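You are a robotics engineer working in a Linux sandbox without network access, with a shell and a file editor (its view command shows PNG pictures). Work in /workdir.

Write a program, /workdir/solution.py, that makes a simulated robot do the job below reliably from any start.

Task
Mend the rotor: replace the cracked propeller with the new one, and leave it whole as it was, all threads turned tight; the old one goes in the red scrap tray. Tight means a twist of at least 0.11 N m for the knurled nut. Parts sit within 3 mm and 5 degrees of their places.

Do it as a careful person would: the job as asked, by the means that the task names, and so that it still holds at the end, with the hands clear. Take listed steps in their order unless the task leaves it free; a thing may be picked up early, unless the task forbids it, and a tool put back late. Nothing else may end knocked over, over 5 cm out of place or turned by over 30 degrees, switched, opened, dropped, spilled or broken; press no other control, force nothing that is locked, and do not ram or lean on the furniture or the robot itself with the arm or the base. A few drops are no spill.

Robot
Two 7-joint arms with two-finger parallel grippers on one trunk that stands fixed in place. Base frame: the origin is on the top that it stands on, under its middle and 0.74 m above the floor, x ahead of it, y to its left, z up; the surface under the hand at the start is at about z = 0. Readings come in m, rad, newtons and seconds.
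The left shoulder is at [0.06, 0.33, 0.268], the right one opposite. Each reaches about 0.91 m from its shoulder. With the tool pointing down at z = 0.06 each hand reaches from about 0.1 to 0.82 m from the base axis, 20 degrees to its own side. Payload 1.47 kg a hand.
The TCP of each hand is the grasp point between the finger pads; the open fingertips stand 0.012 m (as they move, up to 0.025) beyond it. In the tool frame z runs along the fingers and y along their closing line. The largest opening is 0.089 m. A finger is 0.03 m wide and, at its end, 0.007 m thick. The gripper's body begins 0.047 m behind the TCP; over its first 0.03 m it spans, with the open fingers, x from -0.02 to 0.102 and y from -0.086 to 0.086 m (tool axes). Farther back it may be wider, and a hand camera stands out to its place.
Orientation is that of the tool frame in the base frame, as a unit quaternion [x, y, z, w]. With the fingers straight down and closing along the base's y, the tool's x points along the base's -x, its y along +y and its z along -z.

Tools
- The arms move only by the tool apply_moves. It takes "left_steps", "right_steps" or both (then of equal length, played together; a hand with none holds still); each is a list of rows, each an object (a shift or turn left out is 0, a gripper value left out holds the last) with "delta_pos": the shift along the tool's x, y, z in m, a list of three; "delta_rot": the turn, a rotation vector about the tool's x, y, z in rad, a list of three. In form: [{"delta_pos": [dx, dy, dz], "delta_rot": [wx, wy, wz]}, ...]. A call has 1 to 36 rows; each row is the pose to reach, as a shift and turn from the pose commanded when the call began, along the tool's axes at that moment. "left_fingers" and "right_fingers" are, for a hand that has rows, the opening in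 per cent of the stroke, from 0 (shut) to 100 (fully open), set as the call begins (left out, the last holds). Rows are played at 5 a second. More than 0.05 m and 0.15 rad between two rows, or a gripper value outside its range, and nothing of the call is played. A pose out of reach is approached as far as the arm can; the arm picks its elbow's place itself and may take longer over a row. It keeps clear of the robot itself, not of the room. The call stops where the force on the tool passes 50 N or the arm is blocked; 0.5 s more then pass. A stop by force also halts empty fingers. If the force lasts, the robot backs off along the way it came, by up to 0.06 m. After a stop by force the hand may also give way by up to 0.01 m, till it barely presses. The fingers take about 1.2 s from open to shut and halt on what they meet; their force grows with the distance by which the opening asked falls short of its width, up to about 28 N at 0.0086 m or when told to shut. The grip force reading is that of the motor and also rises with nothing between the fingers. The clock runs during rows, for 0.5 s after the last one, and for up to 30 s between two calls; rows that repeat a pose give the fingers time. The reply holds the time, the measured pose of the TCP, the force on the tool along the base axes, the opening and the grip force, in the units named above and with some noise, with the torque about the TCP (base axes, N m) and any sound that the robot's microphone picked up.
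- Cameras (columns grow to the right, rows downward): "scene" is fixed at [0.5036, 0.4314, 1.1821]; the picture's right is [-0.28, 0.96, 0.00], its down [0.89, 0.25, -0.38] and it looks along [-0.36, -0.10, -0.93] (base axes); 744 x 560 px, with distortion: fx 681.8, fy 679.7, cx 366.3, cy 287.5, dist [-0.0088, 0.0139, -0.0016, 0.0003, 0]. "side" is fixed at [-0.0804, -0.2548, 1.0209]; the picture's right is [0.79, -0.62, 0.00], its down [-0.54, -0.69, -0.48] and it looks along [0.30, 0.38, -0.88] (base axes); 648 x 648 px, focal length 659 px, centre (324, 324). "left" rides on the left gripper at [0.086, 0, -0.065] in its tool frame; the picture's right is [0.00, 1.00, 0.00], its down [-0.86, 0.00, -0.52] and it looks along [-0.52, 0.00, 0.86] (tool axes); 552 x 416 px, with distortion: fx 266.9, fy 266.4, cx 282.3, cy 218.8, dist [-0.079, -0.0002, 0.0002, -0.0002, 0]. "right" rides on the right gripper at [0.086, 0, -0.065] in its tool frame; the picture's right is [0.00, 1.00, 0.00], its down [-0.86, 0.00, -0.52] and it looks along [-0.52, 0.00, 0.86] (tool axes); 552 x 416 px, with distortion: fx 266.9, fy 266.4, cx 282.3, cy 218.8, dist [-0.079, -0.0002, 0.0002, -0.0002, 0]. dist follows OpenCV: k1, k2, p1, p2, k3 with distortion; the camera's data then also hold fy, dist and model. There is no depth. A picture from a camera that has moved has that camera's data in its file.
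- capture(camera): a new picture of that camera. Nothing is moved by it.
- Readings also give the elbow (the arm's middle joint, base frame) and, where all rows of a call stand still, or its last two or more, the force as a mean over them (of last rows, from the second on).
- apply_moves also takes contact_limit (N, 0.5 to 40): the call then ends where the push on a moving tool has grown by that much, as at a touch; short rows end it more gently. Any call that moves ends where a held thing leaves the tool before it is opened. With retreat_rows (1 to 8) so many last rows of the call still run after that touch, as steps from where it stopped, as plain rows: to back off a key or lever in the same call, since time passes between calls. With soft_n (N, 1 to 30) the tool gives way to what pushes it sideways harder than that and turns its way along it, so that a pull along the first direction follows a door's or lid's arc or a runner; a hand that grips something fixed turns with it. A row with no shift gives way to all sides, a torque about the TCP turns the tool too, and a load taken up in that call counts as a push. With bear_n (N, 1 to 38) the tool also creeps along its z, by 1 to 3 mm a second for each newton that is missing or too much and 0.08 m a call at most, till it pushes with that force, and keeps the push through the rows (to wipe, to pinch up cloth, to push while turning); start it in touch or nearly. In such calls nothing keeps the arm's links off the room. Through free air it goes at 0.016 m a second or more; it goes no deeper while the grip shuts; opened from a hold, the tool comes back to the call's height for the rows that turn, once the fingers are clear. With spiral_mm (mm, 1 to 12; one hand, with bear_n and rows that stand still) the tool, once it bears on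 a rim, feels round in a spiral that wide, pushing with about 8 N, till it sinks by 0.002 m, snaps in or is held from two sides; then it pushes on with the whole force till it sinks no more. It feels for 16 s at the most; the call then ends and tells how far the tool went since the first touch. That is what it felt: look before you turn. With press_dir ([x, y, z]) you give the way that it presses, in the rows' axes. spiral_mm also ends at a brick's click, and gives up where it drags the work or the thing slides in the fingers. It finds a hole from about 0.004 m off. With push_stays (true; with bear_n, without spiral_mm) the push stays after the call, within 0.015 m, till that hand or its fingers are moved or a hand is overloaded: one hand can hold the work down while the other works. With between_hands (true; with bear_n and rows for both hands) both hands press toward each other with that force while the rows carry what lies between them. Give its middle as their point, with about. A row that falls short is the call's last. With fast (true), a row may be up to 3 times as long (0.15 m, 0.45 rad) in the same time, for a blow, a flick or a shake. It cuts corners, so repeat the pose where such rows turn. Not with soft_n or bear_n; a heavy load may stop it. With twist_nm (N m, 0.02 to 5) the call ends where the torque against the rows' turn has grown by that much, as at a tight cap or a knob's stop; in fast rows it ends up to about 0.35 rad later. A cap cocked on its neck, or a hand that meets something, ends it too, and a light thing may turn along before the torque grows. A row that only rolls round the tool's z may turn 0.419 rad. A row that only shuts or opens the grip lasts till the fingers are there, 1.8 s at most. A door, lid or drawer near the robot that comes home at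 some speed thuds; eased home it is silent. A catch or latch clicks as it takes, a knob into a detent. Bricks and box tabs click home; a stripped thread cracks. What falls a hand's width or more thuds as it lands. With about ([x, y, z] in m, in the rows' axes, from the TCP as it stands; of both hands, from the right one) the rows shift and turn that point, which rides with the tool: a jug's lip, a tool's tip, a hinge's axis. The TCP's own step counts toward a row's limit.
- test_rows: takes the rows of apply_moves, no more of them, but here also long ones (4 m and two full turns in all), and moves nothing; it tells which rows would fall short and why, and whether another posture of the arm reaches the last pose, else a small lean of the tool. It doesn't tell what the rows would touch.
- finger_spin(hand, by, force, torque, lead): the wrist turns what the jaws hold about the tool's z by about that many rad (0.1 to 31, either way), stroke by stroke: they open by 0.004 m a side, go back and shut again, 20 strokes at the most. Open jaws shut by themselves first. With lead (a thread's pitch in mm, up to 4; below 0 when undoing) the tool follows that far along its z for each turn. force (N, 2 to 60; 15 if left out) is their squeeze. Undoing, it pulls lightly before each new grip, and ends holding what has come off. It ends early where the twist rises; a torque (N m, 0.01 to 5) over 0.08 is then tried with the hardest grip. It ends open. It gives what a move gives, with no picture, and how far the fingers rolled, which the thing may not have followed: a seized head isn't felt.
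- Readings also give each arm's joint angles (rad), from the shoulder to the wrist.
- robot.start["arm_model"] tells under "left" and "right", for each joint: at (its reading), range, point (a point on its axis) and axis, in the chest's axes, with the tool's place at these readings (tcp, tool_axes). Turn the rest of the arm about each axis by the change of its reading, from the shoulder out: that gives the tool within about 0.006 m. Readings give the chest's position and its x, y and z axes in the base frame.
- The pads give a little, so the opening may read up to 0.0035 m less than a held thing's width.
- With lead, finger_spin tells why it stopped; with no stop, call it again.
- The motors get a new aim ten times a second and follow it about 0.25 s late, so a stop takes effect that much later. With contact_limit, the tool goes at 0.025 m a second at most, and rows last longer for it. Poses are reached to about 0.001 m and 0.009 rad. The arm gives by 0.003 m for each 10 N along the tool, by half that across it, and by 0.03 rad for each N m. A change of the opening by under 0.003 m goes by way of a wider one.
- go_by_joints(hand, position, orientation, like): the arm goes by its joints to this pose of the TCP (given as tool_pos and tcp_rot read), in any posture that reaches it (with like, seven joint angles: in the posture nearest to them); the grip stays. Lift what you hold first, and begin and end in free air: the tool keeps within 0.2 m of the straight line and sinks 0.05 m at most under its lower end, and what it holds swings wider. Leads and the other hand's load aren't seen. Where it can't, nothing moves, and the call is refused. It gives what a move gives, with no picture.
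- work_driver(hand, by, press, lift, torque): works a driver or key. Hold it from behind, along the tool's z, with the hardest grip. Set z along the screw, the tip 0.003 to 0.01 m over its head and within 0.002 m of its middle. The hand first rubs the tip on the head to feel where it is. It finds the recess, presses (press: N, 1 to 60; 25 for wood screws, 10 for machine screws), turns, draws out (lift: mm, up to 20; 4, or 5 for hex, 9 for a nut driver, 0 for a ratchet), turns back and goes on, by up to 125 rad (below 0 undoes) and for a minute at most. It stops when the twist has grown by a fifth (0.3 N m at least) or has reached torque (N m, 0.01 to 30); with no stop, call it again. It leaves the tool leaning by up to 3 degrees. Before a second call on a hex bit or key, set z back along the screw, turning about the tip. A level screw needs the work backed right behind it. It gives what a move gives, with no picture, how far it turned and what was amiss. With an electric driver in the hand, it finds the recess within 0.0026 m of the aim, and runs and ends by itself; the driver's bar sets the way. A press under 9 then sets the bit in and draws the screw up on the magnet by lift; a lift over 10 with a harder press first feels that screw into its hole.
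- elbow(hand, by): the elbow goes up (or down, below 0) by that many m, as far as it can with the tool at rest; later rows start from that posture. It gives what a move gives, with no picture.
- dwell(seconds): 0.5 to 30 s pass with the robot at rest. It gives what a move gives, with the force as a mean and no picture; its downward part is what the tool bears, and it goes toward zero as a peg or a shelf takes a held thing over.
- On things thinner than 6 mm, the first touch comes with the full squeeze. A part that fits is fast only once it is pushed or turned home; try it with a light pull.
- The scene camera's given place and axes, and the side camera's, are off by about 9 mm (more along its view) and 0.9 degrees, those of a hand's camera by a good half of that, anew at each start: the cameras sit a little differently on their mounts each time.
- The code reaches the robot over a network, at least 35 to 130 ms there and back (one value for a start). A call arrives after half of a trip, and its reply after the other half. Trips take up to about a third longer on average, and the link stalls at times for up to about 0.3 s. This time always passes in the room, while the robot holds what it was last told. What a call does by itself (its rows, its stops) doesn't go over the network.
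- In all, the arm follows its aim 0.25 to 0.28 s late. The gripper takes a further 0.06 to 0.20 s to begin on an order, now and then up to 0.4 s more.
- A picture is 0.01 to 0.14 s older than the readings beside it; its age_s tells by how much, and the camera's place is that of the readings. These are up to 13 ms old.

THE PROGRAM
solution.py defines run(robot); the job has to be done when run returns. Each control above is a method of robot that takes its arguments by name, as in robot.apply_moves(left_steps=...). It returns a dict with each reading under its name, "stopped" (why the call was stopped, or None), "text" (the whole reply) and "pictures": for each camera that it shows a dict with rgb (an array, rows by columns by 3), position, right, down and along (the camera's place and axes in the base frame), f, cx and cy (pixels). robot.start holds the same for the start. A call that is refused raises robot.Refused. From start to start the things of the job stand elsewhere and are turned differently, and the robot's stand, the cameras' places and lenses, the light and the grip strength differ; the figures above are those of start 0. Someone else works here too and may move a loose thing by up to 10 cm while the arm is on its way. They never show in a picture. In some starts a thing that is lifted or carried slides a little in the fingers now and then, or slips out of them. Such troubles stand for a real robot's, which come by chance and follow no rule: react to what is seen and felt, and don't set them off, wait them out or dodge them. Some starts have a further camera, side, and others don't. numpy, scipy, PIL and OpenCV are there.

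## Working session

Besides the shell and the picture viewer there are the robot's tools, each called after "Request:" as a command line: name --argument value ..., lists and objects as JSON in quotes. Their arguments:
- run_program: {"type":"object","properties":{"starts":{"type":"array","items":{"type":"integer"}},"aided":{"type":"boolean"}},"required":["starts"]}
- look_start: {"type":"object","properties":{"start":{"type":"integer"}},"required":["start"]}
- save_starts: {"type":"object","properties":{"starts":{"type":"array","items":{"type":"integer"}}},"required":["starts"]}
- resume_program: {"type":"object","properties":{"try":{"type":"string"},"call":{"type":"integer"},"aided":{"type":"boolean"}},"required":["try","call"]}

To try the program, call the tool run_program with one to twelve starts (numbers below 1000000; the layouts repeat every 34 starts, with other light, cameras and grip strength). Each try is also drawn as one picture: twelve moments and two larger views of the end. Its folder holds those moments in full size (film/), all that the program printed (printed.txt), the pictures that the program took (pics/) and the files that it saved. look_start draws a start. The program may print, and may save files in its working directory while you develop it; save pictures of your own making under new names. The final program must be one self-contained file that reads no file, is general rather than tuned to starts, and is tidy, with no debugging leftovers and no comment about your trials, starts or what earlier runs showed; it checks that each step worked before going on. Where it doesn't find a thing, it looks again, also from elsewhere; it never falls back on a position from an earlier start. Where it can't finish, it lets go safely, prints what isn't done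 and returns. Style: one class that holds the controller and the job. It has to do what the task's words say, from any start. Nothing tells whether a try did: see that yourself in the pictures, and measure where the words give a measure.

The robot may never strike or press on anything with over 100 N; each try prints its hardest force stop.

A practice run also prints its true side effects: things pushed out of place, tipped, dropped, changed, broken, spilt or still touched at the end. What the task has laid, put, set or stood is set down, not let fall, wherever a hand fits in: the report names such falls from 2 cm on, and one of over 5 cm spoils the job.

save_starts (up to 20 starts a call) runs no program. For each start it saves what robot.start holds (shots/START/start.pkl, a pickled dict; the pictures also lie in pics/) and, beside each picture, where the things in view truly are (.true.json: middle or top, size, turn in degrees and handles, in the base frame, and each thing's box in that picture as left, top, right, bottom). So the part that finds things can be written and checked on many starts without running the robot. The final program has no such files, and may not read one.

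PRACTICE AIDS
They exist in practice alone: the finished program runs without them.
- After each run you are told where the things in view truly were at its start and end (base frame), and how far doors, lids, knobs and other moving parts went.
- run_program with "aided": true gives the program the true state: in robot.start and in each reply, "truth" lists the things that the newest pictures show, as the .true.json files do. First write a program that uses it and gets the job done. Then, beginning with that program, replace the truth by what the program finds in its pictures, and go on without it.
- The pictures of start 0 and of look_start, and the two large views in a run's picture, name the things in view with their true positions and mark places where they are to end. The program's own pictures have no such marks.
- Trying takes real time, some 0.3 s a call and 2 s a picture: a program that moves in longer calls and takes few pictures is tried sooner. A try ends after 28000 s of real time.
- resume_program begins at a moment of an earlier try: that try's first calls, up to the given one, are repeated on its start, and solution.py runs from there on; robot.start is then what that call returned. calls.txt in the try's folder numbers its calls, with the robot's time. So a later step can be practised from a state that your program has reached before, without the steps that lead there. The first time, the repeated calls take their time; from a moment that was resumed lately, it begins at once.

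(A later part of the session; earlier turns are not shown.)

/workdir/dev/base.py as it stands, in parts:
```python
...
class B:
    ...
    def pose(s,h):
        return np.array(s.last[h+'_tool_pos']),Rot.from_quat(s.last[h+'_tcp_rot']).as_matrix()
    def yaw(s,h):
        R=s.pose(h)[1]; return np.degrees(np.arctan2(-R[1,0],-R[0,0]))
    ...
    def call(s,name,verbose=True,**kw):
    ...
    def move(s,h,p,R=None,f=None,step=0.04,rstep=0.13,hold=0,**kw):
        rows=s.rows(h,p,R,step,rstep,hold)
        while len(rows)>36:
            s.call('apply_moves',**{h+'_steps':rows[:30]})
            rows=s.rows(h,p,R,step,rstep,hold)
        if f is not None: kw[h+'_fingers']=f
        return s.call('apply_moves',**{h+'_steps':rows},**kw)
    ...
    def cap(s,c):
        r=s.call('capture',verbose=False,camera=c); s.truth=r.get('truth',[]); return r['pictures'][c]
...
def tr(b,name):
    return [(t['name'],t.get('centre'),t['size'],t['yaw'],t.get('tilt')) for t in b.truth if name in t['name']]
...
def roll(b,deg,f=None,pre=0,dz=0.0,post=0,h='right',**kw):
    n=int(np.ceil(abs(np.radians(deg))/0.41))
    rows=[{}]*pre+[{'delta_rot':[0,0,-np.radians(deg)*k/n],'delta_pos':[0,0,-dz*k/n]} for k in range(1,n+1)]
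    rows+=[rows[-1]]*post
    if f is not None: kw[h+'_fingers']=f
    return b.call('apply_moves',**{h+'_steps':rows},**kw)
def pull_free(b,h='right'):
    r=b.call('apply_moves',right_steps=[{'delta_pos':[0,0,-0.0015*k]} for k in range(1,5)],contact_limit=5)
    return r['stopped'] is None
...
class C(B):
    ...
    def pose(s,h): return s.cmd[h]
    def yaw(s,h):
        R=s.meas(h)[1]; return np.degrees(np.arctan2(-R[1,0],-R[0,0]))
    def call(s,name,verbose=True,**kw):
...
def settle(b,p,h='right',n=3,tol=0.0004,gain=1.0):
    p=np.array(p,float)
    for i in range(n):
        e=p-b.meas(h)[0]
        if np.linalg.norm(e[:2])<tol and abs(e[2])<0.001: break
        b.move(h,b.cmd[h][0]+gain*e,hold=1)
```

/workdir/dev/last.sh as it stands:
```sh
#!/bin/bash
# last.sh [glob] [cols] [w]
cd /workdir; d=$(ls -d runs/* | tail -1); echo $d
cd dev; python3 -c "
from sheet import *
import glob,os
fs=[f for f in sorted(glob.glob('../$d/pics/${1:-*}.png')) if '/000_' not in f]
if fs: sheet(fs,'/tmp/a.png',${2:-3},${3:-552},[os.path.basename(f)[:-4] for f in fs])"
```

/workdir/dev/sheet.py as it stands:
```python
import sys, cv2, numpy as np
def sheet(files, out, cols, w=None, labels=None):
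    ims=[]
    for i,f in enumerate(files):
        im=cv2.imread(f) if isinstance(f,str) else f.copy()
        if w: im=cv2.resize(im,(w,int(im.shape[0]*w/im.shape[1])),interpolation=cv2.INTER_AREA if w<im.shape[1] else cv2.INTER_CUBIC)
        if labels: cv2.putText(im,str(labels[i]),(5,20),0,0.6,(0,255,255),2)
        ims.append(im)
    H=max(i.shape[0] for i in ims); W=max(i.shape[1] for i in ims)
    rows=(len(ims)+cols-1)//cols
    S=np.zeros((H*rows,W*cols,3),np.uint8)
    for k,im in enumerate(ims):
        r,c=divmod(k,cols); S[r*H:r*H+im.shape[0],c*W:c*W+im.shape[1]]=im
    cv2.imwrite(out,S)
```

Request:
resume_program --try "runs/022_start1" --call 262 --aided true

```text
start 1: the program ran to its end; ended at 562 s after 43 calls; force stops 0; side effects: rotor nut0 is still touched; picture: runs/023_start1/film.png
truly, at the start (base frame, m): new propeller middle [0.172, -0.106, 0.007], turned -67.0 degrees; clamp plate middle [0.245, 0.3, 0.059], turned -90.0 degrees; spinner middle [0.245, 0.3, 0.091], turned -90.0 degrees; cracked propeller middle [0.245, 0.3, 0.049], turned -90.0 degrees; red scrap tray top [0.173, 0.689, 0.004], turned -71.0 degrees; rotor leaflet middle [0.496, 0.386, 0.133], turned -80.0 degrees
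truly, at the end (base frame, m): new propeller middle [0.245, 0.3, 0.049], turned -90.0 degrees; clamp plate middle [0.245, 0.3, 0.059], turned -90.0 degrees; knurled nut middle [0.245, 0.322, 0.079], turned -77.0 degrees; knurled nut middle [0.301, 0.031, 0.011], turned 1.0 degrees; spinner middle [0.363, -0.05, 0.028], turned -90.0 degrees; cracked propeller middle [0.463, -0.201, 0.007], turned -90.0 degrees; red scrap tray top [0.173, 0.689, 0.004], turned -71.0 degrees; rotor leaflet middle [0.496, 0.386, 0.133], turned -80.0 degrees; scrap tray middle [0.173, 0.689, 0.015], turned -71.0 degrees
[0.245, 0.299, 0.059], [0.064, 0.024, 0.008], -90.0, 0)]
apply_moves {'right_fingers': 90} t 538.5 [[0.2451, 0.2997, 0.0768], [0.2, 0.2, -0.4], [0.0, 0.01, -0.03], 0.0801, 0.0] yaw 179.8 [] 1.6s
apply_moves {} t 539.7 [[0.2452, 0.2991, 0.1341], [-0.6, 0.7, 0.1], [0.0, 0.02, 0.0], 0.0801, 0.1] yaw 179.9 [] 0.8s
[('clamp plate', [0.245, 0.3, 0.059], [0.064, 0.024, 0.008], -90.0, 0)]
apply_moves {'right_fingers': 45} t 541.7 [[0.3018, 0.0769, 0.1324], [0.1, -0.6, -0.4], [0.02, 0.04, -0.03], 0.04, 0.2] yaw 179.9 [] 1.3s
apply_moves {} t 543.5 [[0.3001, 0.0727, 0.0437], [-0.2, 0.2, 0.1], [0.01, 0.01, -0.01], 0.04, 0.1] yaw 179.9 [] 1.1s
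apply_moves {} t 545.8 [[0.3, 0.0741, 0.0275], [0.1, -0.1, 0.5], [-0.02, -0.01, 0.0], 0.04, 0.1] yaw 179.9 [] 1.5s
apply_moves {} t 546.8 [[0.2999, 0.0782, 0.0327], [0.3, 0.2, -0.1], [-0.01, -0.02, -0.01], 0.04, 0.1] yaw 179.9 [] 0.7s
apply_moves {} t 547.8 [[0.3019, 0.0785, 0.0324], [0.2, 0.3, -0.4], [-0.03, -0.01, 0.02], 0.04, 0.2] yaw 179.8 [] 0.5s
apply_moves {} t 548.8 [[0.301, 0.0782, 0.0325], [0.5, 0.3, 0.3], [0.0, -0.01, 0.03], 0.04, 0.0] yaw 179.9 [] 0.6s
apply_moves {'right_fingers': 0} t 550.2 [[0.301, 0.0772, 0.0324], [0.6, 0.5, 0.2], [0.01, 0.01, -0.02], 0.0217, 27.3] yaw 179.9 [] 1.0s
apply_moves {} t 551.5 [[0.2992, 0.0742, 0.1337], [-0.4, 0.1, 0.2], [0.01, -0.03, 0.0], 0.0217, 27.3] yaw 179.9 [] 1.1s
apply_moves {} t 553.6 [[0.2449, 0.3233, 0.1327], [-0.8, -0.5, -0.4], [0.01, 0.0, -0.03], 0.0217, 28.1] yaw 179.9 [] 1.9s
apply_moves {} t 555.0 [[0.2449, 0.3222, 0.104], [1.1, 3.2, -1.9], [-0.01, 0.0, -0.02], 0.021, 28.4] yaw 179.8 [] 1.4s
apply_moves {} t 556.8 [[0.2449, 0.3209, 0.1157], [0.0, 0.8, -0.1], [-0.01, 0.02, -0.02], 0.021, 27.6] yaw 179.9 [] 1.8s
apply_moves {} t 558.5 [[0.245, 0.3209, 0.1152], [0.0, -0.7, -0.4], [0.01, 0.0, 0.01], 0.021, 27.7] yaw 179.9 [] 1.6s
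apply_moves {} t 559.5 [[0.2447, 0.3223, 0.1139], [-0.1, -0.6, 0.1], [-0.04, 0.0, -0.01], 0.021, 27.7] yaw 179.9 [] 1.1s
[('knurled nut', [0.245, 0.322, 0.089], [0.022, 0.022, 0.019], -77.0, 0), ('knurled nut', [0.301, 0.031, 0.011], [0.022, 0.022, 0.019], 1.0, 90)]
apply_moves {'contact_limit': 3} t 561.6 [[0.2448, 0.3222, 0.1043], [0.3, 0.9, -0.2], [0.01, -0.01, -0.09], 0.021, 27.8] yaw 179.8 ['stopped in row 7 (right hand): the force on the tool changed by as much as was asked; the commanded '] 2.3s
[('knurled nut', [0.245, 0.322, 0.079], [0.022, 0.022, 0.019], -77.0, 0), ('knurled nut', [0.301, 0.031, 0.011], [0.022, 0.022, 0.019], 1.0, 90)]
```

```bash
cd /workdir; cat runs/023_start1/printed.txt | cut -c1-330 | head -32; bash dev/last.sh '*' 3 552
```

```text
apply_moves {'right_fingers': 45} t 494.1 [[0.2445, 0.2997, 0.0686], [0.2, 0.5, 0.1], [-0.02, -0.04, 0.01], 0.0402, 0.0] yaw -90.3 [] 1.0s
apply_moves {} t 495.5 [[0.2452, 0.3004, 0.0988], [-1.3, 0.3, 0.0], [0.0, 0.0, 0.0], 0.0402, 0.0] yaw -89.8 [] 0.8s
[('new propeller', [0.245, 0.3, 0.049], [0.34, 0.034, 0.013], -90.0, 0)]
apply_moves {} t 497.2 [[0.2452, 0.3023, 0.1358], [0.9, 1.5, 0.5], [-0.02, 0.03, 0.01], 0.0402, 0.1] yaw -89.8 [] 0.9s
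apply_moves {'right_fingers': 90} t 501.1 [[0.379, 0.0793, 0.1396], [0.6, 0.0, 0.3], [-0.02, 0.05, 0.02], 0.0804, 0.0] yaw 179.7 [] 2.4s
apply_moves {} t 503.0 [[0.3791, 0.08, 0.0495], [-0.5, -0.8, 0.1], [-0.01, 0.03, -0.03], 0.0804, 0.0] yaw 179.7 [] 1.4s
apply_moves {} t 505.4 [[0.3788, 0.0806, 0.0216], [1.2, 0.2, -0.9], [-0.02, 0.02, 0.0], 0.0804, 0.0] yaw 179.7 [] 1.5s
apply_moves {} t 506.5 [[0.3798, 0.0808, 0.0215], [0.2, 0.5, -0.9], [0.02, -0.04, 0.0], 0.0804, 0.1] yaw 179.7 [] 0.6s
apply_moves {} t 507.5 [[0.3811, 0.0801, 0.0224], [0.0, -0.4, 0.1], [0.04, 0.08, 0.02], 0.0804, 0.1] yaw 179.7 [] 0.6s
apply_moves {} t 508.5 [[0.3811, 0.08, 0.0223], [-0.3, 0.0, 0.1], [-0.03, -0.01, 0.01], 0.0804, 0.1] yaw 179.7 [] 0.6s
apply_moves {'right_fingers': 0} t 510.4 [[0.3806, 0.08, 0.0226], [-0.2, -0.1, 0.4], [-0.01, -0.01, -0.03], 0.064, 27.1] yaw 179.7 [] 1.7s
apply_moves {} t 511.8 [[0.3812, 0.0802, 0.1378], [0.2, 0.3, -0.6], [0.0, 0.04, 0.0], 0.064, 27.2] yaw 179.7 [] 1.4s
apply_moves {} t 513.8 [[0.2464, 0.2972, 0.1422], [0.6, 0.4, -0.5], [-0.02, 0.03, 0.0], 0.064, 27.0] yaw 179.7 [] 1.7s
apply_moves {} t 515.2 [[0.2449, 0.2992, 0.1056], [0.3, 0.1, -0.9], [0.0, -0.01, -0.01], 0.064, 27.2] yaw 179.7 [] 1.2s
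apply_moves {} t 516.2 [[0.2447, 0.3, 0.1012], [-0.4, -0.1, 0.7], [0.03, 0.01, 0.03], 0.064, 27.0] yaw 179.7 [] 0.8s
[('clamp plate', [0.244, 0.3, 0.083], [0.064, 0.024, 0.008], -91.0, 0)]
apply_moves {'contact_limit': 3} t 518.7 [[0.2452, 0.3005, 0.0843], [-0.3, 0.3, -0.2], [-0.07, 0.01, 0.01], 0.064, 27.0] yaw 179.7 ['stopped in row 9 (right hand): the force on the tool changed by as much as was asked; the commanded '] 2.1s
[('clamp plate', [0.245, 0.3, 0.066], [0.064, 0.024, 0.008], -90.0, 0)]
apply_moves {'bear_n': 10, 'spiral_mm': 4} t 536.4 [[0.2451, 0.2997, 0.0768], [2.5, 1.4, 7.0], [-0.09, -0.08, 0.03], 0.064, 27.2] yaw 179.8 ['the right tool went since the first touch: [-0.0001, -0.0007, -0.0007]'] 23.9s
[('clamp plate', [0.245, 0.299, 0.059], [0.064, 0.024, 0.008], -90.0, 0)]
apply_moves {'right_fingers': 90} t 538.5 [[0.2451, 0.2997, 0.0768], [0.2, 0.2, -0.4], [0.0, 0.01, -0.03], 0.0801, 0.0] yaw 179.8 [] 1.6s
apply_moves {} t 539.7 [[0.2452, 0.2991, 0.1341], [-0.6, 0.7, 0.1], [0.0, 0.02, 0.0], 0.0801, 0.1] yaw 179.9 [] 0.8s
[('clamp plate', [0.245, 0.3, 0.059], [0.064, 0.024, 0.008], -90.0, 0)]
apply_moves {'right_fingers': 45} t 541.7 [[0.3018, 0.0769, 0.1324], [0.1, -0.6, -0.4], [0.02, 0.04, -0.03], 0.04, 0.2] yaw 179.9 [] 1.3s
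apply_moves {} t 543.5 [[0.3001, 0.0727, 0.0437], [-0.2, 0.2, 0.1], [0.01, 0.01, -0.01], 0.04, 0.1] yaw 179.9 [] 1.1s
apply_moves {} t 545.8 [[0.3, 0.0741, 0.0275], [0.1, -0.1, 0.5], [-0.02, -0.01, 0.0], 0.04, 0.1] yaw 179.9 [] 1.5s
apply_moves {} t 546.8 [[0.2999, 0.0782, 0.0327], [0.3, 0.2, -0.1], [-0.01, -0.02, -0.01], 0.04, 0.1] yaw 179.9 [] 0.7s
apply_moves {} t 547.8 [[0.3019, 0.0785, 0.0324], [0.2, 0.3, -0.4], [-0.03, -0.01, 0.02], 0.04, 0.2] yaw 179.8 [] 0.5s
apply_moves {} t 548.8 [[0.301, 0.0782, 0.0325], [0.5, 0.3, 0.3], [0.0, -0.01, 0.03], 0.04, 0.0] yaw 179.9 [] 0.6s
apply_moves {'right_fingers': 0} t 550.2 [[0.301, 0.0772, 0.0324], [0.6, 0.5, 0.2], [0.01, 0.01, -0.02], 0.0217, 27.3] yaw 179.9 [] 1.0s
apply_moves {} t 551.5 [[0.2992, 0.0742, 0.1337], [-0.4, 0.1, 0.2], [0.01, -0.03, 0.0], 0.0217, 27.3] yaw 179.9 [] 1.1s
apply_moves {} t 553.6 [[0.2449, 0.3233, 0.1327], [-0.8, -0.5, -0.4], [0.01, 0.0, -0.03], 0.0217, 28.1] yaw 179.9 [] 1.9s
runs/023_start1
```

View /tmp/a.png

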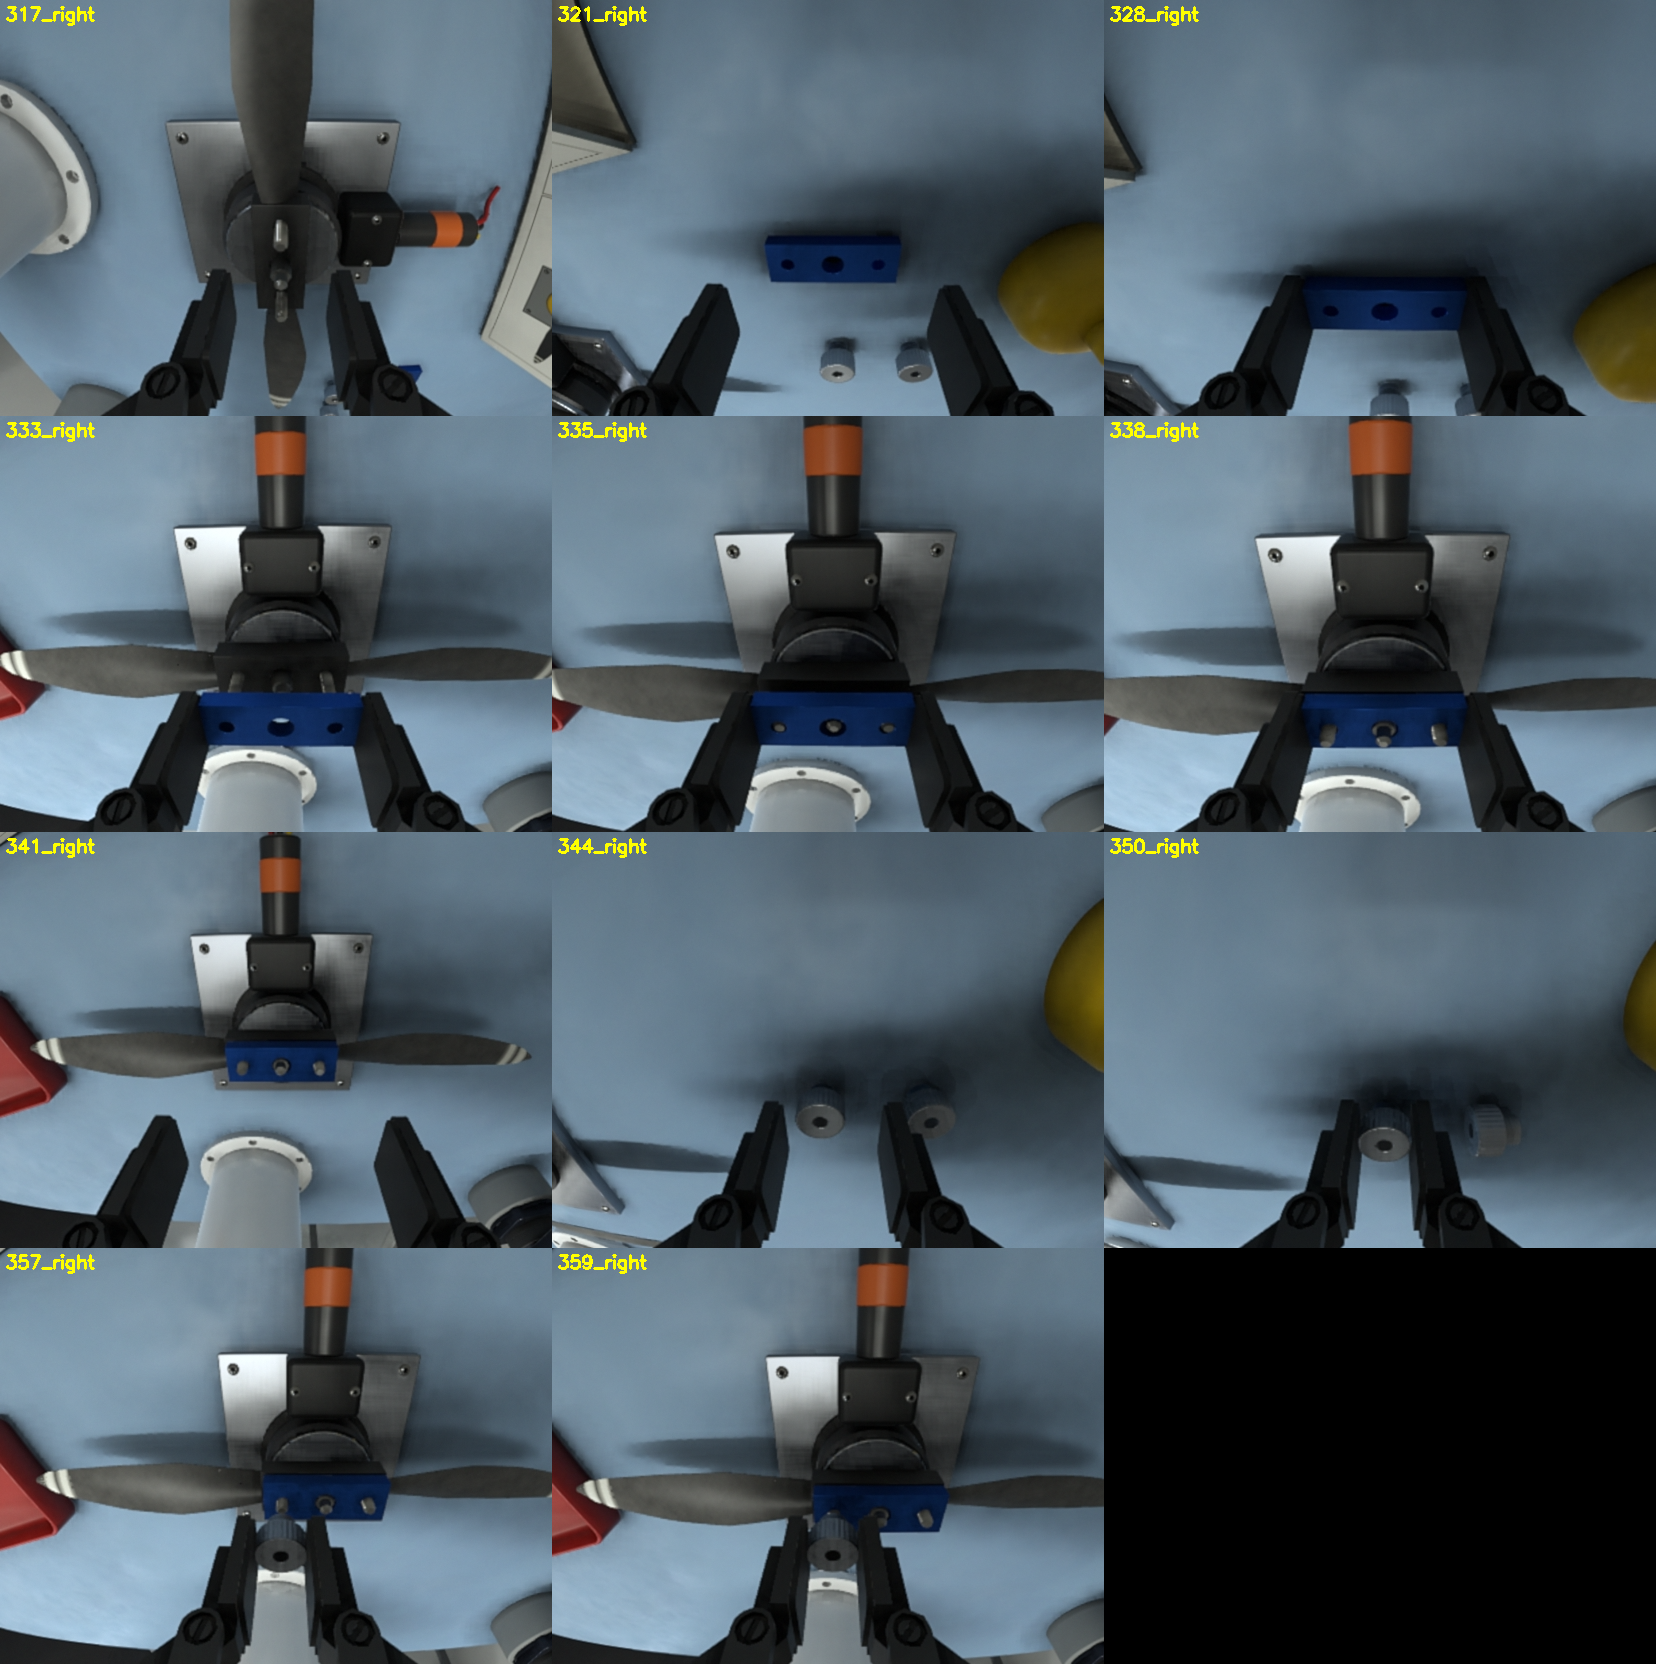

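```bash
cd /workdir; tail -2 runs/023_start1/calls.txt; cat > dev/e18.py <<'EOF'
def run(robot):
    b=B(robot); h='right'
    p=b.pose(h)[0]
    b.move(h,p+[0,0,0.004],step=0.002)
    roll(b,65)
    settle(b,[0.245,0.322,0.107]) if False else None
    for i in range(2): b.move(h,[0.245,0.322,0.107],hold=1)
    b.move(h,b.pose(h)[0]+[0,0,-0.01],step=0.002,contact_limit=3)
    b.cap(h); print(tr(b,'nut')[0])
    roll(b,-130,pre=2,bear_n=3)
    b.cap(h); print(tr(b,'nut')[0])
    print('free',pull_free(b))
    b.cap(h); print(tr(b,'nut')[0])
EOF
cat dev/base.py dev/e18.py > solution.py
```

```text
304 561.6 s apply_moves
305 561.7 s capture
```

Request:
resume_program --try "runs/023_start1" --call 304 --aided true

```text
start 1: the program ran to its end; ended at 571 s after 10 calls; force stops 0; side effects: rotor nut0 is still touched; picture: runs/024_start1/film.png
truly, at the start (base frame, m): new propeller middle [0.172, -0.106, 0.007], turned -67.0 degrees; clamp plate middle [0.245, 0.3, 0.059], turned -90.0 degrees; spinner middle [0.245, 0.3, 0.091], turned -90.0 degrees; cracked propeller middle [0.245, 0.3, 0.049], turned -90.0 degrees; red scrap tray top [0.173, 0.689, 0.004], turned -71.0 degrees; rotor leaflet middle [0.496, 0.386, 0.133], turned -80.0 degrees
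truly, at the end (base frame, m): new propeller middle [0.245, 0.3, 0.049], turned -90.0 degrees; clamp plate middle [0.245, 0.3, 0.059], turned -90.0 degrees; knurled nut middle [0.245, 0.322, 0.078], turned -141.0 degrees; knurled nut middle [0.301, 0.031, 0.011], turned 1.0 degrees; spinner middle [0.363, -0.05, 0.028], turned -90.0 degrees; cracked propeller middle [0.463, -0.201, 0.007], turned -90.0 degrees; red scrap tray top [0.173, 0.689, 0.004], turned -71.0 degrees; rotor leaflet middle [0.496, 0.386, 0.133], turned -80.0 degrees; scrap tray middle [0.173, 0.689, 0.015], turned -71.0 degrees
apply_moves {} t 563.0 [[0.2439, 0.321, 0.1091], [-0.2, 0.6, -0.6], [0.0, 0.01, 0.0], 0.0213, 28.0] yaw 179.8 [] 1.7s
apply_moves {} t 564.2 [[0.2441, 0.3215, 0.1096], [-0.7, -0.4, 0.1], [0.02, -0.02, 0.01], 0.0213, 28.3] yaw -115.3 [] 2.1s
apply_moves {} t 565.2 [[0.2448, 0.3214, 0.1071], [0.2, -0.6, 0.8], [-0.01, -0.02, 0.0], 0.0213, 28.0] yaw -114.7 [] 1.3s
apply_moves {} t 566.2 [[0.2448, 0.3213, 0.107], [1.5, 0.6, -0.7], [0.02, 0.01, -0.03], 0.0213, 28.2] yaw -114.7 [] 1.6s
apply_moves {'contact_limit': 3} t 567.3 [[0.245, 0.3218, 0.1046], [0.2, 0.3, -0.2], [0.06, 0.0, -0.03], 0.0213, 27.7] yaw -114.9 ['stopped in row 3 (right hand): the force on the tool changed by as much as was asked; the commanded '] 1.6s
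('knurled nut', [0.245, 0.322, 0.079], [0.022, 0.022, 0.019], -12.0, 0)
apply_moves {'bear_n': 3} t 569.8 [[0.245, 0.3222, 0.1042], [0.2, 2.1, 1.2], [0.13, 0.03, -0.05], 0.0213, 28.0] yaw 115.1 [] 3.6s
('knurled nut', [0.245, 0.322, 0.078], [0.022, 0.022, 0.019], -141.0, 0)
apply_moves {'contact_limit': 5} t 571.2 [[0.2449, 0.3221, 0.1041], [0.7, 4.3, 1.2], [0.07, -0.01, 0.02], 0.0213, 28.6] yaw 115.1 ['stopped in row 4 (right hand): the force on the tool changed by as much as was asked; the commanded '] 1.7s
free False
('knurled nut', [0.245, 0.322, 0.078], [0.022, 0.022, 0.019], -141.0, 0)
```

```bash
cd /workdir; tail -3 runs/024_start1/calls.txt; cat > dev/e19.py <<'EOF'
def run(robot):
    b=B(robot); h='right'
    xy=np.array([0.245,0.322])
    for i in range(22):
        p,R=b.pose(h); d=R.T@(np.array([*xy,0.1030])-p)
        b.call('apply_moves',verbose=False,right_steps=[{}]*3+[{'delta_pos':(d*k/6).tolist(),'delta_rot':[0,0,-np.radians(130)*k/6]} for k in range(1,7)],right_fingers=34)
        b.call('apply_moves',verbose=False,right_steps=[{}],right_fingers=0)
        r=b.call('apply_moves',right_steps=[{'delta_rot':[0,0,np.radians(130)*k/6]} for k in range(1,7)],twist_nm=0.08)
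        if i%4==0 or i>15 or r['stopped']: b.cap(h); print(i,tr(b,'nut')[0])
        if r['stopped']: print(r['text']); break
EOF
cat dev/base.py dev/e19.py > solution.py
```

```text
312 569.8 s capture
313 571.2 s apply_moves
314 571.3 s capture
```

Request:
resume_program --try "runs/024_start1" --call 313 --aided true

```text
start 1: the program ran to its end; ended at 655 s after 43 calls; force stops 0; side effects: rotor nut0 is still touched; picture: runs/025_start1/film.png
truly, at the start (base frame, m): new propeller middle [0.172, -0.106, 0.007], turned -67.0 degrees; clamp plate middle [0.245, 0.3, 0.059], turned -90.0 degrees; spinner middle [0.245, 0.3, 0.091], turned -90.0 degrees; cracked propeller middle [0.245, 0.3, 0.049], turned -90.0 degrees; red scrap tray top [0.173, 0.689, 0.004], turned -71.0 degrees; rotor leaflet middle [0.496, 0.386, 0.133], turned -80.0 degrees
truly, at the end (base frame, m): new propeller middle [0.245, 0.3, 0.049], turned -90.0 degrees; clamp plate middle [0.245, 0.3, 0.059], turned -90.0 degrees; knurled nut middle [0.245, 0.322, 0.075], turned -66.0 degrees; knurled nut middle [0.301, 0.031, 0.011], turned 1.0 degrees; spinner middle [0.363, -0.05, 0.028], turned -90.0 degrees; cracked propeller middle [0.463, -0.201, 0.007], turned -90.0 degrees; red scrap tray top [0.173, 0.689, 0.004], turned -71.0 degrees; rotor leaflet middle [0.496, 0.386, 0.133], turned -80.0 degrees; scrap tray middle [0.173, 0.689, 0.015], turned -71.0 degrees
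01.1 [[0.245, 0.322, 0.1029], [2.2, 2.3, -0.1], [-0.05, 0.03, 0.02], 0.0216, 28.0] yaw 114.7 [] 1.3s
4 ('knurled nut', [0.245, 0.322, 0.077], [0.022, 0.022, 0.019], -72.0, 0)
apply_moves {'twist_nm': 0.08} t 607.4 [[0.2454, 0.3212, 0.1046], [0.5, -7.4, 3.4], [-0.07, -0.04, -0.02], 0.0213, 28.0] yaw 114.9 [] 1.7s
apply_moves {'twist_nm': 0.08} t 614.1 [[0.2456, 0.3213, 0.1011], [1.8, -6.6, 1.0], [-0.09, -0.03, 0.02], 0.0216, 28.1] yaw 115.1 [] 1.4s
apply_moves {'twist_nm': 0.08} t 620.2 [[0.2456, 0.3215, 0.1053], [2.2, -6.9, 3.4], [-0.17, -0.04, 0.04], 0.0216, 28.5] yaw 114.9 [] 1.2s
apply_moves {'twist_nm': 0.08} t 626.7 [[0.246, 0.3206, 0.1016], [0.4, -10.2, 1.3], [-0.19, 0.05, 0.02], 0.0214, 28.2] yaw 115.0 [] 2.0s
8 ('knurled nut', [0.245, 0.322, 0.075], [0.022, 0.022, 0.019], 129.0, 0)
apply_moves {'twist_nm': 0.08} t 633.5 [[0.246, 0.3204, 0.1029], [1.1, -13.4, 3.8], [-0.28, -0.06, 0.07], 0.0213, 27.9] yaw 114.9 [] 2.0s
apply_moves {'twist_nm': 0.08} t 640.9 [[0.2458, 0.3209, 0.1031], [4.6, -14.9, 3.7], [-0.28, -0.05, 0.02], 0.021, 28.1] yaw 115.0 [] 2.4s
apply_moves {'twist_nm': 0.08} t 648.6 [[0.2459, 0.3208, 0.1019], [1.4, -18.6, 4.9], [-0.46, -0.05, 0.1], 0.0211, 27.5] yaw 115.3 [] 2.6s
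apply_moves {'twist_nm': 0.08} t 654.4 [[0.25, 0.3235, 0.1039], [0.6, -0.2, 0.4], [0.0, -0.09, 0.02], 0.0211, 27.5] yaw -171.3 ['stopped in row 4 (right hand): the torque grew by the amount asked; the commanded pose is now the me'] 1.7s
12 ('knurled nut', [0.245, 0.322, 0.075], [0.022, 0.022, 0.019], -66.0, 0)
t: 654.4
left_tool_pos: [0.2158, 0.8635, 0.4135]
left_tcp_rot: [0.777, 0.536, 0.284, 0.169]
left_wrist_force: [0.5, -0.3, -0.2]
left_moment: [-0.02, 0.0, -0.03]
left_opening: 0.089
left_gripper_force: 0.0
left_joint angles: [0.497, -0.606, -1.595, 1.503, -0.003, 1.299, 0.003]
left_elbow: [-0.0622, 0.4561, 0.5083]
right_tool_pos: [0.25, 0.3235, 0.1039]
right_tcp_rot: [0.997, 0.076, 0.002, 0.011]
right_wrist_force: [0.6, -0.2, 0.4]
right_moment: [0.0, -0.09, 0.02]
right_opening: 0.0211
right_gripper_force: 27.5
right_joint angles: [1.22, 0.908, 0.129, 1.049, -0.12, 1.213, 1.19]
right_elbow: [0.1453, -0.0811, 0.4056]
right joints allow a turn about the tool's z of: [2.094, -4.538]
chest position: [-0.0001, -0.0, 0.268]
chest axes: [[1.0, 0.0001, 0.0], [-0.0001, 1.0, 0.0], [0.0, 0.0, 1.0]]
hardest press of base, trunk or arm so far: 56 N
stops so far: 1
stopped in row 4 (right hand): the torque grew by the amount asked; the commanded pose is now the measured one
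```

```bash
cd /workdir; cat >> dev/base.py <<'EOF'
def settle2(b,p,h='right',n=3,tol=0.0006):
    p=np.array(p,float)
    for i in range(n):
        e=p-B.pose(b,h)[0]
        if np.linalg.norm(e[:2])<tol and abs(e[2])<0.001: break
        b.call('apply_moves',verbose=False,**{h+'_steps':[{'delta_pos':(B.pose(b,h)[1].T@e).tolist()}]*2})
def mz(b,n=6,h='right'):
    return np.mean([b.call('apply_moves',verbose=False,**{h+'_steps':[{}]})[h+'_moment'] for i in range(n)],0)
EOF
cat > dev/e19.py <<'EOF'
def run(robot):
    b=B(robot); h='right'
    xy=np.array([0.245,0.322])
    for i in range(22):
        b.call('apply_moves',verbose=False,right_steps=[{}]*3+[{'delta_rot':[0,0,-np.radians(130)*k/6]} for k in range(1,7)],right_fingers=34)
        settle2(b,[*xy,0.102])
        r=b.call('apply_moves',right_steps=[{}],right_fingers=0)
        r=b.call('apply_moves',right_steps=[{'delta_rot':[0,0,np.radians(130)*k/6]} for k in range(1,7)],twist_nm=0.08)
        if i>15 or r['stopped']: b.cap(h); print(i,tr(b,'nut')[0])
        if r['stopped']: print(i); break
    print(mz(b))
EOF
cat dev/base.py dev/e19.py > solution.py
```

```text
(no output)
```

Request:
resume_program --try "runs/024_start1" --call 313 --aided true

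```text
start 1: the program ran to its end; ended at 706 s after 88 calls; force stops 0; side effects: rotor nut0 is still touched; picture: runs/026_start1/film.png
truly, at the start (base frame, m): new propeller middle [0.172, -0.106, 0.007], turned -67.0 degrees; clamp plate middle [0.245, 0.3, 0.059], turned -90.0 degrees; spinner middle [0.245, 0.3, 0.091], turned -90.0 degrees; cracked propeller middle [0.245, 0.3, 0.049], turned -90.0 degrees; red scrap tray top [0.173, 0.689, 0.004], turned -71.0 degrees; rotor leaflet middle [0.496, 0.386, 0.133], turned -80.0 degrees
truly, at the end (base frame, m): new propeller middle [0.245, 0.3, 0.049], turned -90.0 degrees; clamp plate middle [0.245, 0.3, 0.059], turned -90.0 degrees; knurled nut middle [0.245, 0.322, 0.073], turned 10.0 degrees; knurled nut middle [0.301, 0.031, 0.011], turned 1.0 degrees; spinner middle [0.363, -0.05, 0.028], turned -90.0 degrees; cracked propeller middle [0.463, -0.201, 0.007], turned -90.0 degrees; red scrap tray top [0.173, 0.689, 0.004], turned -71.0 degrees; rotor leaflet middle [0.496, 0.386, 0.133], turned -80.0 degrees; scrap tray middle [0.173, 0.689, 0.015], turned -71.0 degrees
48, 0.322, 0.1022], [0.5, 2.9, -0.5], [0.06, 0.02, 0.04], 0.0221, 27.4] yaw 114.7 [] 2.8s
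apply_moves {'right_fingers': 0} t 646.7 [[0.2448, 0.3216, 0.1018], [0.2, -0.1, 0.5], [-0.01, -0.01, -0.02], 0.021, 28.4] yaw -115.0 [] 1.4s
apply_moves {'twist_nm': 0.08} t 648.7 [[0.2449, 0.3226, 0.1017], [1.4, 3.5, -0.2], [0.1, -0.11, 0.01], 0.021, 28.0] yaw 114.7 [] 3.4s
apply_moves {'right_fingers': 0} t 654.2 [[0.245, 0.3219, 0.1016], [1.6, 0.0, 1.1], [-0.05, -0.05, -0.01], 0.0218, 28.1] yaw -115.0 [] 1.0s
apply_moves {'twist_nm': 0.08} t 656.0 [[0.2451, 0.3222, 0.1012], [0.6, -3.1, 0.2], [0.0, -0.01, 0.01], 0.0218, 28.1] yaw 114.9 [] 2.8s
apply_moves {'right_fingers': 0} t 663.0 [[0.2451, 0.322, 0.1013], [0.6, 0.1, 0.3], [-0.06, -0.04, 0.01], 0.0215, 27.7] yaw -114.9 [] 1.2s
apply_moves {'twist_nm': 0.08} t 664.8 [[0.2451, 0.3221, 0.101], [0.0, 3.1, 0.4], [0.13, -0.01, 0.0], 0.0215, 27.8] yaw 114.9 [] 2.3s
apply_moves {'right_fingers': 0} t 670.0 [[0.2448, 0.3216, 0.1022], [1.7, 0.4, -0.8], [0.02, -0.01, -0.04], 0.0219, 28.1] yaw -114.9 [] 1.4s
apply_moves {'twist_nm': 0.08} t 671.8 [[0.2449, 0.3227, 0.1018], [0.0, 2.9, 0.5], [0.14, 0.05, 0.0], 0.0213, 28.0] yaw 114.5 [] 3.7s
apply_moves {'right_fingers': 0} t 675.6 [[0.245, 0.3221, 0.1015], [-0.8, 0.5, 0.7], [0.02, 0.0, -0.02], 0.022, 27.8] yaw -115.0 [] 1.2s
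apply_moves {'twist_nm': 0.08} t 677.4 [[0.2451, 0.3218, 0.1011], [-2.6, -1.6, 0.7], [0.0, 0.0, -0.03], 0.022, 28.0] yaw 115.0 [] 3.1s
apply_moves {'right_fingers': 0} t 682.3 [[0.2449, 0.3217, 0.1027], [-1.1, 1.0, -0.3], [-0.01, 0.01, 0.01], 0.0214, 27.7] yaw -114.9 [] 1.2s
apply_moves {'twist_nm': 0.08} t 684.1 [[0.245, 0.3225, 0.1022], [-2.4, 0.3, -0.2], [0.04, 0.02, 0.04], 0.0214, 28.0] yaw 115.1 [] 2.6s
apply_moves {'right_fingers': 0} t 690.9 [[0.245, 0.3221, 0.1039], [-0.3, -1.0, 2.8], [-0.04, -0.05, -0.03], 0.0216, 27.3] yaw -115.1 [] 1.5s
apply_moves {'twist_nm': 0.08} t 692.8 [[0.245, 0.3221, 0.1035], [-0.1, 0.2, 0.0], [0.02, -0.03, -0.02], 0.0211, 27.7] yaw 114.8 [] 3.8s
apply_moves {'right_fingers': 0} t 699.8 [[0.2453, 0.3225, 0.1028], [-1.6, 0.9, 0.9], [0.03, 0.05, 0.04], 0.0221, 27.5] yaw -114.7 [] 1.1s
apply_moves {'twist_nm': 0.08} t 701.4 [[0.2444, 0.3221, 0.1027], [-1.5, 0.5, 0.3], [-0.11, 0.02, -0.01], 0.0212, 28.1] yaw 176.0 ['stopped in row 5 (right hand): the torque grew by the amount asked; the commanded pose is now the me'] 2.1s
15 ('knurled nut', [0.245, 0.322, 0.073], [0.022, 0.022, 0.019], 10.0, 0)
15
[-0.0667  0.0367 -0.0383]
```

```bash
cd /workdir; d=$(ls -d runs/* | tail -1); cut -c1-240 $d/printed.txt; tail -12 $d/calls.txt
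```

```text
apply_moves {'right_fingers': 0} t 578.6 [[0.2452, 0.3224, 0.1021], [-1.6, 1.2, 0.5], [0.02, -0.01, 0.05], 0.0221, 27.9] yaw -115.0 [] 0.9s
apply_moves {'twist_nm': 0.08} t 580.4 [[0.2452, 0.3216, 0.1019], [-0.3, -1.0, 0.0], [-0.01, -0.04, -0.04], 0.0221, 27.9] yaw 115.0 [] 1.4s
apply_moves {'right_fingers': 0} t 587.6 [[0.2451, 0.3224, 0.1015], [-1.0, 0.9, 0.6], [-0.02, 0.03, 0.0], 0.0219, 27.9] yaw -115.1 [] 0.8s
apply_moves {'twist_nm': 0.08} t 589.4 [[0.2452, 0.3222, 0.1011], [-2.7, -0.5, 0.4], [-0.03, -0.03, -0.03], 0.0219, 27.9] yaw 114.7 [] 1.4s
apply_moves {'right_fingers': 0} t 596.6 [[0.2452, 0.3219, 0.1014], [-1.2, 0.5, 0.2], [0.0, 0.06, 0.01], 0.0208, 28.1] yaw -115.2 [] 1.0s
apply_moves {'twist_nm': 0.08} t 598.4 [[0.2453, 0.3224, 0.1011], [-4.0, -1.7, 1.0], [-0.06, 0.17, 0.07], 0.0208, 27.4] yaw 114.9 [] 2.5s
apply_moves {'right_fingers': 0} t 605.3 [[0.2452, 0.3223, 0.1018], [-1.8, 0.8, 0.4], [0.01, 0.03, 0.01], 0.0223, 27.9] yaw -115.2 [] 1.0s
apply_moves {'twist_nm': 0.08} t 607.8 [[0.2453, 0.3218, 0.1015], [0.4, 1.6, -1.9], [0.05, -0.04, 0.0], 0.0223, 27.5] yaw 115.2 [] 2.3s
apply_moves {'right_fingers': 0} t 614.7 [[0.245, 0.3219, 0.1019], [0.6, -1.1, 1.3], [0.03, -0.01, -0.01], 0.0221, 27.9] yaw -115.2 [] 0.9s
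apply_moves {'twist_nm': 0.08} t 616.6 [[0.245, 0.322, 0.1015], [4.2, 2.5, 0.4], [-0.01, -0.01, 0.0], 0.0221, 27.8] yaw 114.7 [] 1.8s
apply_moves {'right_fingers': 0} t 623.8 [[0.2452, 0.3222, 0.1024], [-0.1, 1.1, -0.1], [0.02, 0.0, -0.02], 0.0213, 28.1] yaw -114.7 [] 1.0s
apply_moves {'twist_nm': 0.08} t 625.6 [[0.2452, 0.3219, 0.102], [-1.6, 1.6, 0.3], [-0.01, 0.03, -0.02], 0.0213, 27.9] yaw 114.7 [] 2.0s
apply_moves {'right_fingers': 0} t 631.8 [[0.2453, 0.3223, 0.1022], [-1.1, -1.4, 0.0], [-0.01, 0.01, -0.01], 0.022, 27.5] yaw -115.1 [] 0.9s
apply_moves {'twist_nm': 0.08} t 633.6 [[0.2453, 0.3218, 0.1017], [-2.4, -4.4, 2.5], [-0.17, 0.08, 0.05], 0.022, 27.6] yaw 114.7 [] 1.9s
apply_moves {'right_fingers': 0} t 638.9 [[0.2448, 0.3218, 0.1026], [-0.2, 0.7, -1.2], [-0.01, 0.04, -0.02], 0.0221, 27.8] yaw -114.9 [] 1.2s
apply_moves {'twist_nm': 0.08} t 640.8 [[0.2448, 0.322, 0.1022], [0.5, 2.9, -0.5], [0.06, 0.02, 0.04], 0.0221, 27.4] yaw 114.7 [] 2.8s
apply_moves {'right_fingers': 0} t 646.7 [[0.2448, 0.3216, 0.1018], [0.2, -0.1, 0.5], [-0.01, -0.01, -0.02], 0.021, 28.4] yaw -115.0 [] 1.4s
apply_moves {'twist_nm': 0.08} t 648.7 [[0.2449, 0.3226, 0.1017], [1.4, 3.5, -0.2], [0.1, -0.11, 0.01], 0.021, 28.0] yaw 114.7 [] 3.4s
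apply_moves {'right_fingers': 0} t 654.2 [[0.245, 0.3219, 0.1016], [1.6, 0.0, 1.1], [-0.05, -0.05, -0.01], 0.0218, 28.1] yaw -115.0 [] 1.0s
apply_moves {'twist_nm': 0.08} t 656.0 [[0.2451, 0.3222, 0.1012], [0.6, -3.1, 0.2], [0.0, -0.01, 0.01], 0.0218, 28.1] yaw 114.9 [] 2.8s
apply_moves {'right_fingers': 0} t 663.0 [[0.2451, 0.322, 0.1013], [0.6, 0.1, 0.3], [-0.06, -0.04, 0.01], 0.0215, 27.7] yaw -114.9 [] 1.2s
apply_moves {'twist_nm': 0.08} t 664.8 [[0.2451, 0.3221, 0.101], [0.0, 3.1, 0.4], [0.13, -0.01, 0.0], 0.0215, 27.8] yaw 114.9 [] 2.3s
apply_moves {'right_fingers': 0} t 670.0 [[0.2448, 0.3216, 0.1022], [1.7, 0.4, -0.8], [0.02, -0.01, -0.04], 0.0219, 28.1] yaw -114.9 [] 1.4s
apply_moves {'twist_nm': 0.08} t 671.8 [[0.2449, 0.3227, 0.1018], [0.0, 2.9, 0.5], [0.14, 0.05, 0.0], 0.0213, 28.0] yaw 114.5 [] 3.7s
apply_moves {'right_fingers': 0} t 675.6 [[0.245, 0.3221, 0.1015], [-0.8, 0.5, 0.7], [0.02, 0.0, -0.02], 0.022, 27.8] yaw -115.0 [] 1.2s
apply_moves {'twist_nm': 0.08} t 677.4 [[0.2451, 0.3218, 0.1011], [-2.6, -1.6, 0.7], [0.0, 0.0, -0.03], 0.022, 28.0] yaw 115.0 [] 3.1s
apply_moves {'right_fingers': 0} t 682.3 [[0.2449, 0.3217, 0.1027], [-1.1, 1.0, -0.3], [-0.01, 0.01, 0.01], 0.0214, 27.7] yaw -114.9 [] 1.2s
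apply_moves {'twist_nm': 0.08} t 684.1 [[0.245, 0.3225, 0.1022], [-2.4, 0.3, -0.2], [0.04, 0.02, 0.04], 0.0214, 28.0] yaw 115.1 [] 2.6s
apply_moves {'right_fingers': 0} t 690.9 [[0.245, 0.3221, 0.1039], [-0.3, -1.0, 2.8], [-0.04, -0.05, -0.03], 0.0216, 27.3] yaw -115.1 [] 1.5s
apply_moves {'twist_nm': 0.08} t 692.8 [[0.245, 0.3221, 0.1035], [-0.1, 0.2, 0.0], [0.02, -0.03, -0.02], 0.0211, 27.7] yaw 114.8 [] 3.8s
apply_moves {'right_fingers': 0} t 699.8 [[0.2453, 0.3225, 0.1028], [-1.6, 0.9, 0.9], [0.03, 0.05, 0.04], 0.0221, 27.5] yaw -114.7 [] 1.1s
apply_moves {'twist_nm': 0.08} t 701.4 [[0.2444, 0.3221, 0.1027], [-1.5, 0.5, 0.3], [-0.11, 0.02, -0.01], 0.0212, 28.1] yaw 176.0 ['stopped in row 5 (right hand): the torque grew by the amount asked; the commanded pose is now the me'] 2.1s
15 ('knurled nut', [0.245, 0.322, 0.073], [0.022, 0.022, 0.019], 10.0, 0)
15
[-0.0667  0.0367 -0.0383]
390 696.4 s apply_moves
391 697.4 s apply_moves
392 698.4 s apply_moves
393 699.8 s apply_moves
394 701.4 s apply_moves
395 701.6 s capture
396 702.4 s apply_moves
397 703.2 s apply_moves
398 704.0 s apply_moves
399 704.8 s apply_moves
400 705.6 s apply_moves
401 706.4 s apply_moves
```

```bash
cd /workdir; cat > dev/e20.py <<'EOF'
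def run(robot):
    b=B(robot); h='right'
    xy=np.array([0.245,0.322])
    for j in range(2):
        p,R=b.pose(h)
        a=(-115-b.yaw(h))%360
        roll(b,a,f=34,pre=3)
        settle2(b,[*xy,0.102])
        r=b.call('apply_moves',right_steps=[{}],right_fingers=0)
        for i in range(13):
            b.call('apply_moves',verbose=False,right_steps=[{'delta_rot':[0,0,np.radians(10)]}]*2)
            m=mz(b,3); b.cap(h) if i%3==0 else None
            print(j,i,'yaw %.1f'%b.yaw(h),m,b.last['right_wrist_force'],b.last['right_opening'],b.last['right_tool_pos'][2],tr(b,'nut')[0][1:] if i%3==0 else '')
            if m[2]>0.2: return
EOF
cat dev/base.py dev/e20.py > solution.py
```

```text
(no output)
```

Request:
resume_program --try "runs/026_start1" --call 394 --aided true

```text
start 1: the program ran to its end; ended at 762 s after 69 calls; force stops 0; side effects: rotor nut0 is still touched; picture: runs/027_start1/film.png
truly, at the start (base frame, m): new propeller middle [0.172, -0.106, 0.007], turned -67.0 degrees; clamp plate middle [0.245, 0.3, 0.059], turned -90.0 degrees; spinner middle [0.245, 0.3, 0.091], turned -90.0 degrees; cracked propeller middle [0.245, 0.3, 0.049], turned -90.0 degrees; red scrap tray top [0.173, 0.689, 0.004], turned -71.0 degrees; rotor leaflet middle [0.496, 0.386, 0.133], turned -80.0 degrees
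truly, at the end (base frame, m): new propeller middle [0.245, 0.3, 0.049], turned -90.0 degrees; clamp plate middle [0.245, 0.3, 0.059], turned -90.0 degrees; knurled nut middle [0.245, 0.322, 0.073], turned -15.0 degrees; knurled nut middle [0.301, 0.031, 0.011], turned 1.0 degrees; spinner middle [0.363, -0.05, 0.028], turned -90.0 degrees; cracked propeller middle [0.463, -0.201, 0.007], turned -90.0 degrees; red scrap tray top [0.173, 0.689, 0.004], turned -71.0 degrees; rotor leaflet middle [0.496, 0.386, 0.133], turned -80.0 degrees; scrap tray middle [0.173, 0.689, 0.015], turned -71.0 degrees
apply_moves {'right_fingers': 34} t 703.7 [[0.2462, 0.3217, 0.1032], [0.3, 0.3, 0.1], [0.01, 0.02, 0.01], 0.0304, 0.1] yaw -114.4 [] 2.1s
apply_moves {'right_fingers': 0} t 705.9 [[0.2449, 0.3219, 0.1021], [1.9, -1.3, -0.5], [-0.06, -0.04, 0.0], 0.0223, 28.8] yaw -114.7 [] 1.2s
0 0 yaw -124.5 [-0.07 -0.02  0.06] [2.9, -3.3, 0.6] 0.0223 0.102 ([0.245, 0.322, 0.073], [0.022, 0.022, 0.019], 2.0, 0)
0 1 yaw -134.7 [-0.0067  0.0167 -0.0067] [0.2, -1.1, 3.0] 0.0212 0.1021 
0 2 yaw -144.8 [-0.0433  0.      0.1333] [2.0, -2.0, 1.8] 0.0212 0.1021 
0 3 yaw -154.3 [-0.01   -0.0033  0.13  ] [-0.4, 0.0, -0.5] 0.0216 0.1021 ([0.245, 0.322, 0.073], [0.022, 0.022, 0.019], -15.0, 0)
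0 4 yaw -164.6 [-0.0233  0.0333  0.1333] [-2.4, -1.7, 0.3] 0.022 0.1024 
0 5 yaw -174.8 [ 0.07   -0.0867 -0.0867] [2.5, 1.2, -1.3] 0.0218 0.1025 
0 6 yaw 175.2 [-0.0333  0.0033  0.1433] [0.3, 1.5, 0.5] 0.0218 0.1026 ([0.245, 0.322, 0.073], [0.022, 0.022, 0.019], -15.0, 0)
0 7 yaw 165.4 [-0.0333 -0.0667  0.11  ] [3.0, 0.1, 2.0] 0.0219 0.1028 
0 8 yaw 155.0 [-0.03    0.0367 -0.1067] [-1.3, 2.3, 2.1] 0.0215 0.1027 
0 9 yaw 145.4 [0.04   0.03   0.1467] [0.4, 2.8, 1.5] 0.0215 0.1026 ([0.245, 0.322, 0.073], [0.022, 0.022, 0.019], -15.0, 0)
0 10 yaw 135.7 [-0.01    0.0167  0.1667] [-1.2, -0.3, 2.7] 0.0218 0.1024 
0 11 yaw 125.0 [ 0.     -0.0167 -0.0967] [-0.5, -1.9, 2.8] 0.0214 0.1021 
0 12 yaw 115.5 [0.03   0.04   0.1367] [1.9, 1.7, 1.2] 0.0214 0.1018 ([0.245, 0.322, 0.073], [0.022, 0.022, 0.019], -15.0, 0)
apply_moves {'right_fingers': 34} t 755.2 [[0.2442, 0.323, 0.103], [0.8, -0.4, 0.6], [-0.02, -0.02, -0.01], 0.0302, 0.1] yaw -115.2 [] 1.2s
apply_moves {'right_fingers': 0} t 758.4 [[0.2454, 0.3219, 0.102], [0.6, 0.2, 0.1], [0.02, 0.0, -0.05], 0.0213, 27.6] yaw -115.4 [] 0.8s
1 0 yaw -124.6 [0.0133 0.0167 0.24  ] [0.5, 0.1, 0.2] 0.0213 0.1019 ([0.245, 0.322, 0.073], [0.022, 0.022, 0.019], -15.0, 0)
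```

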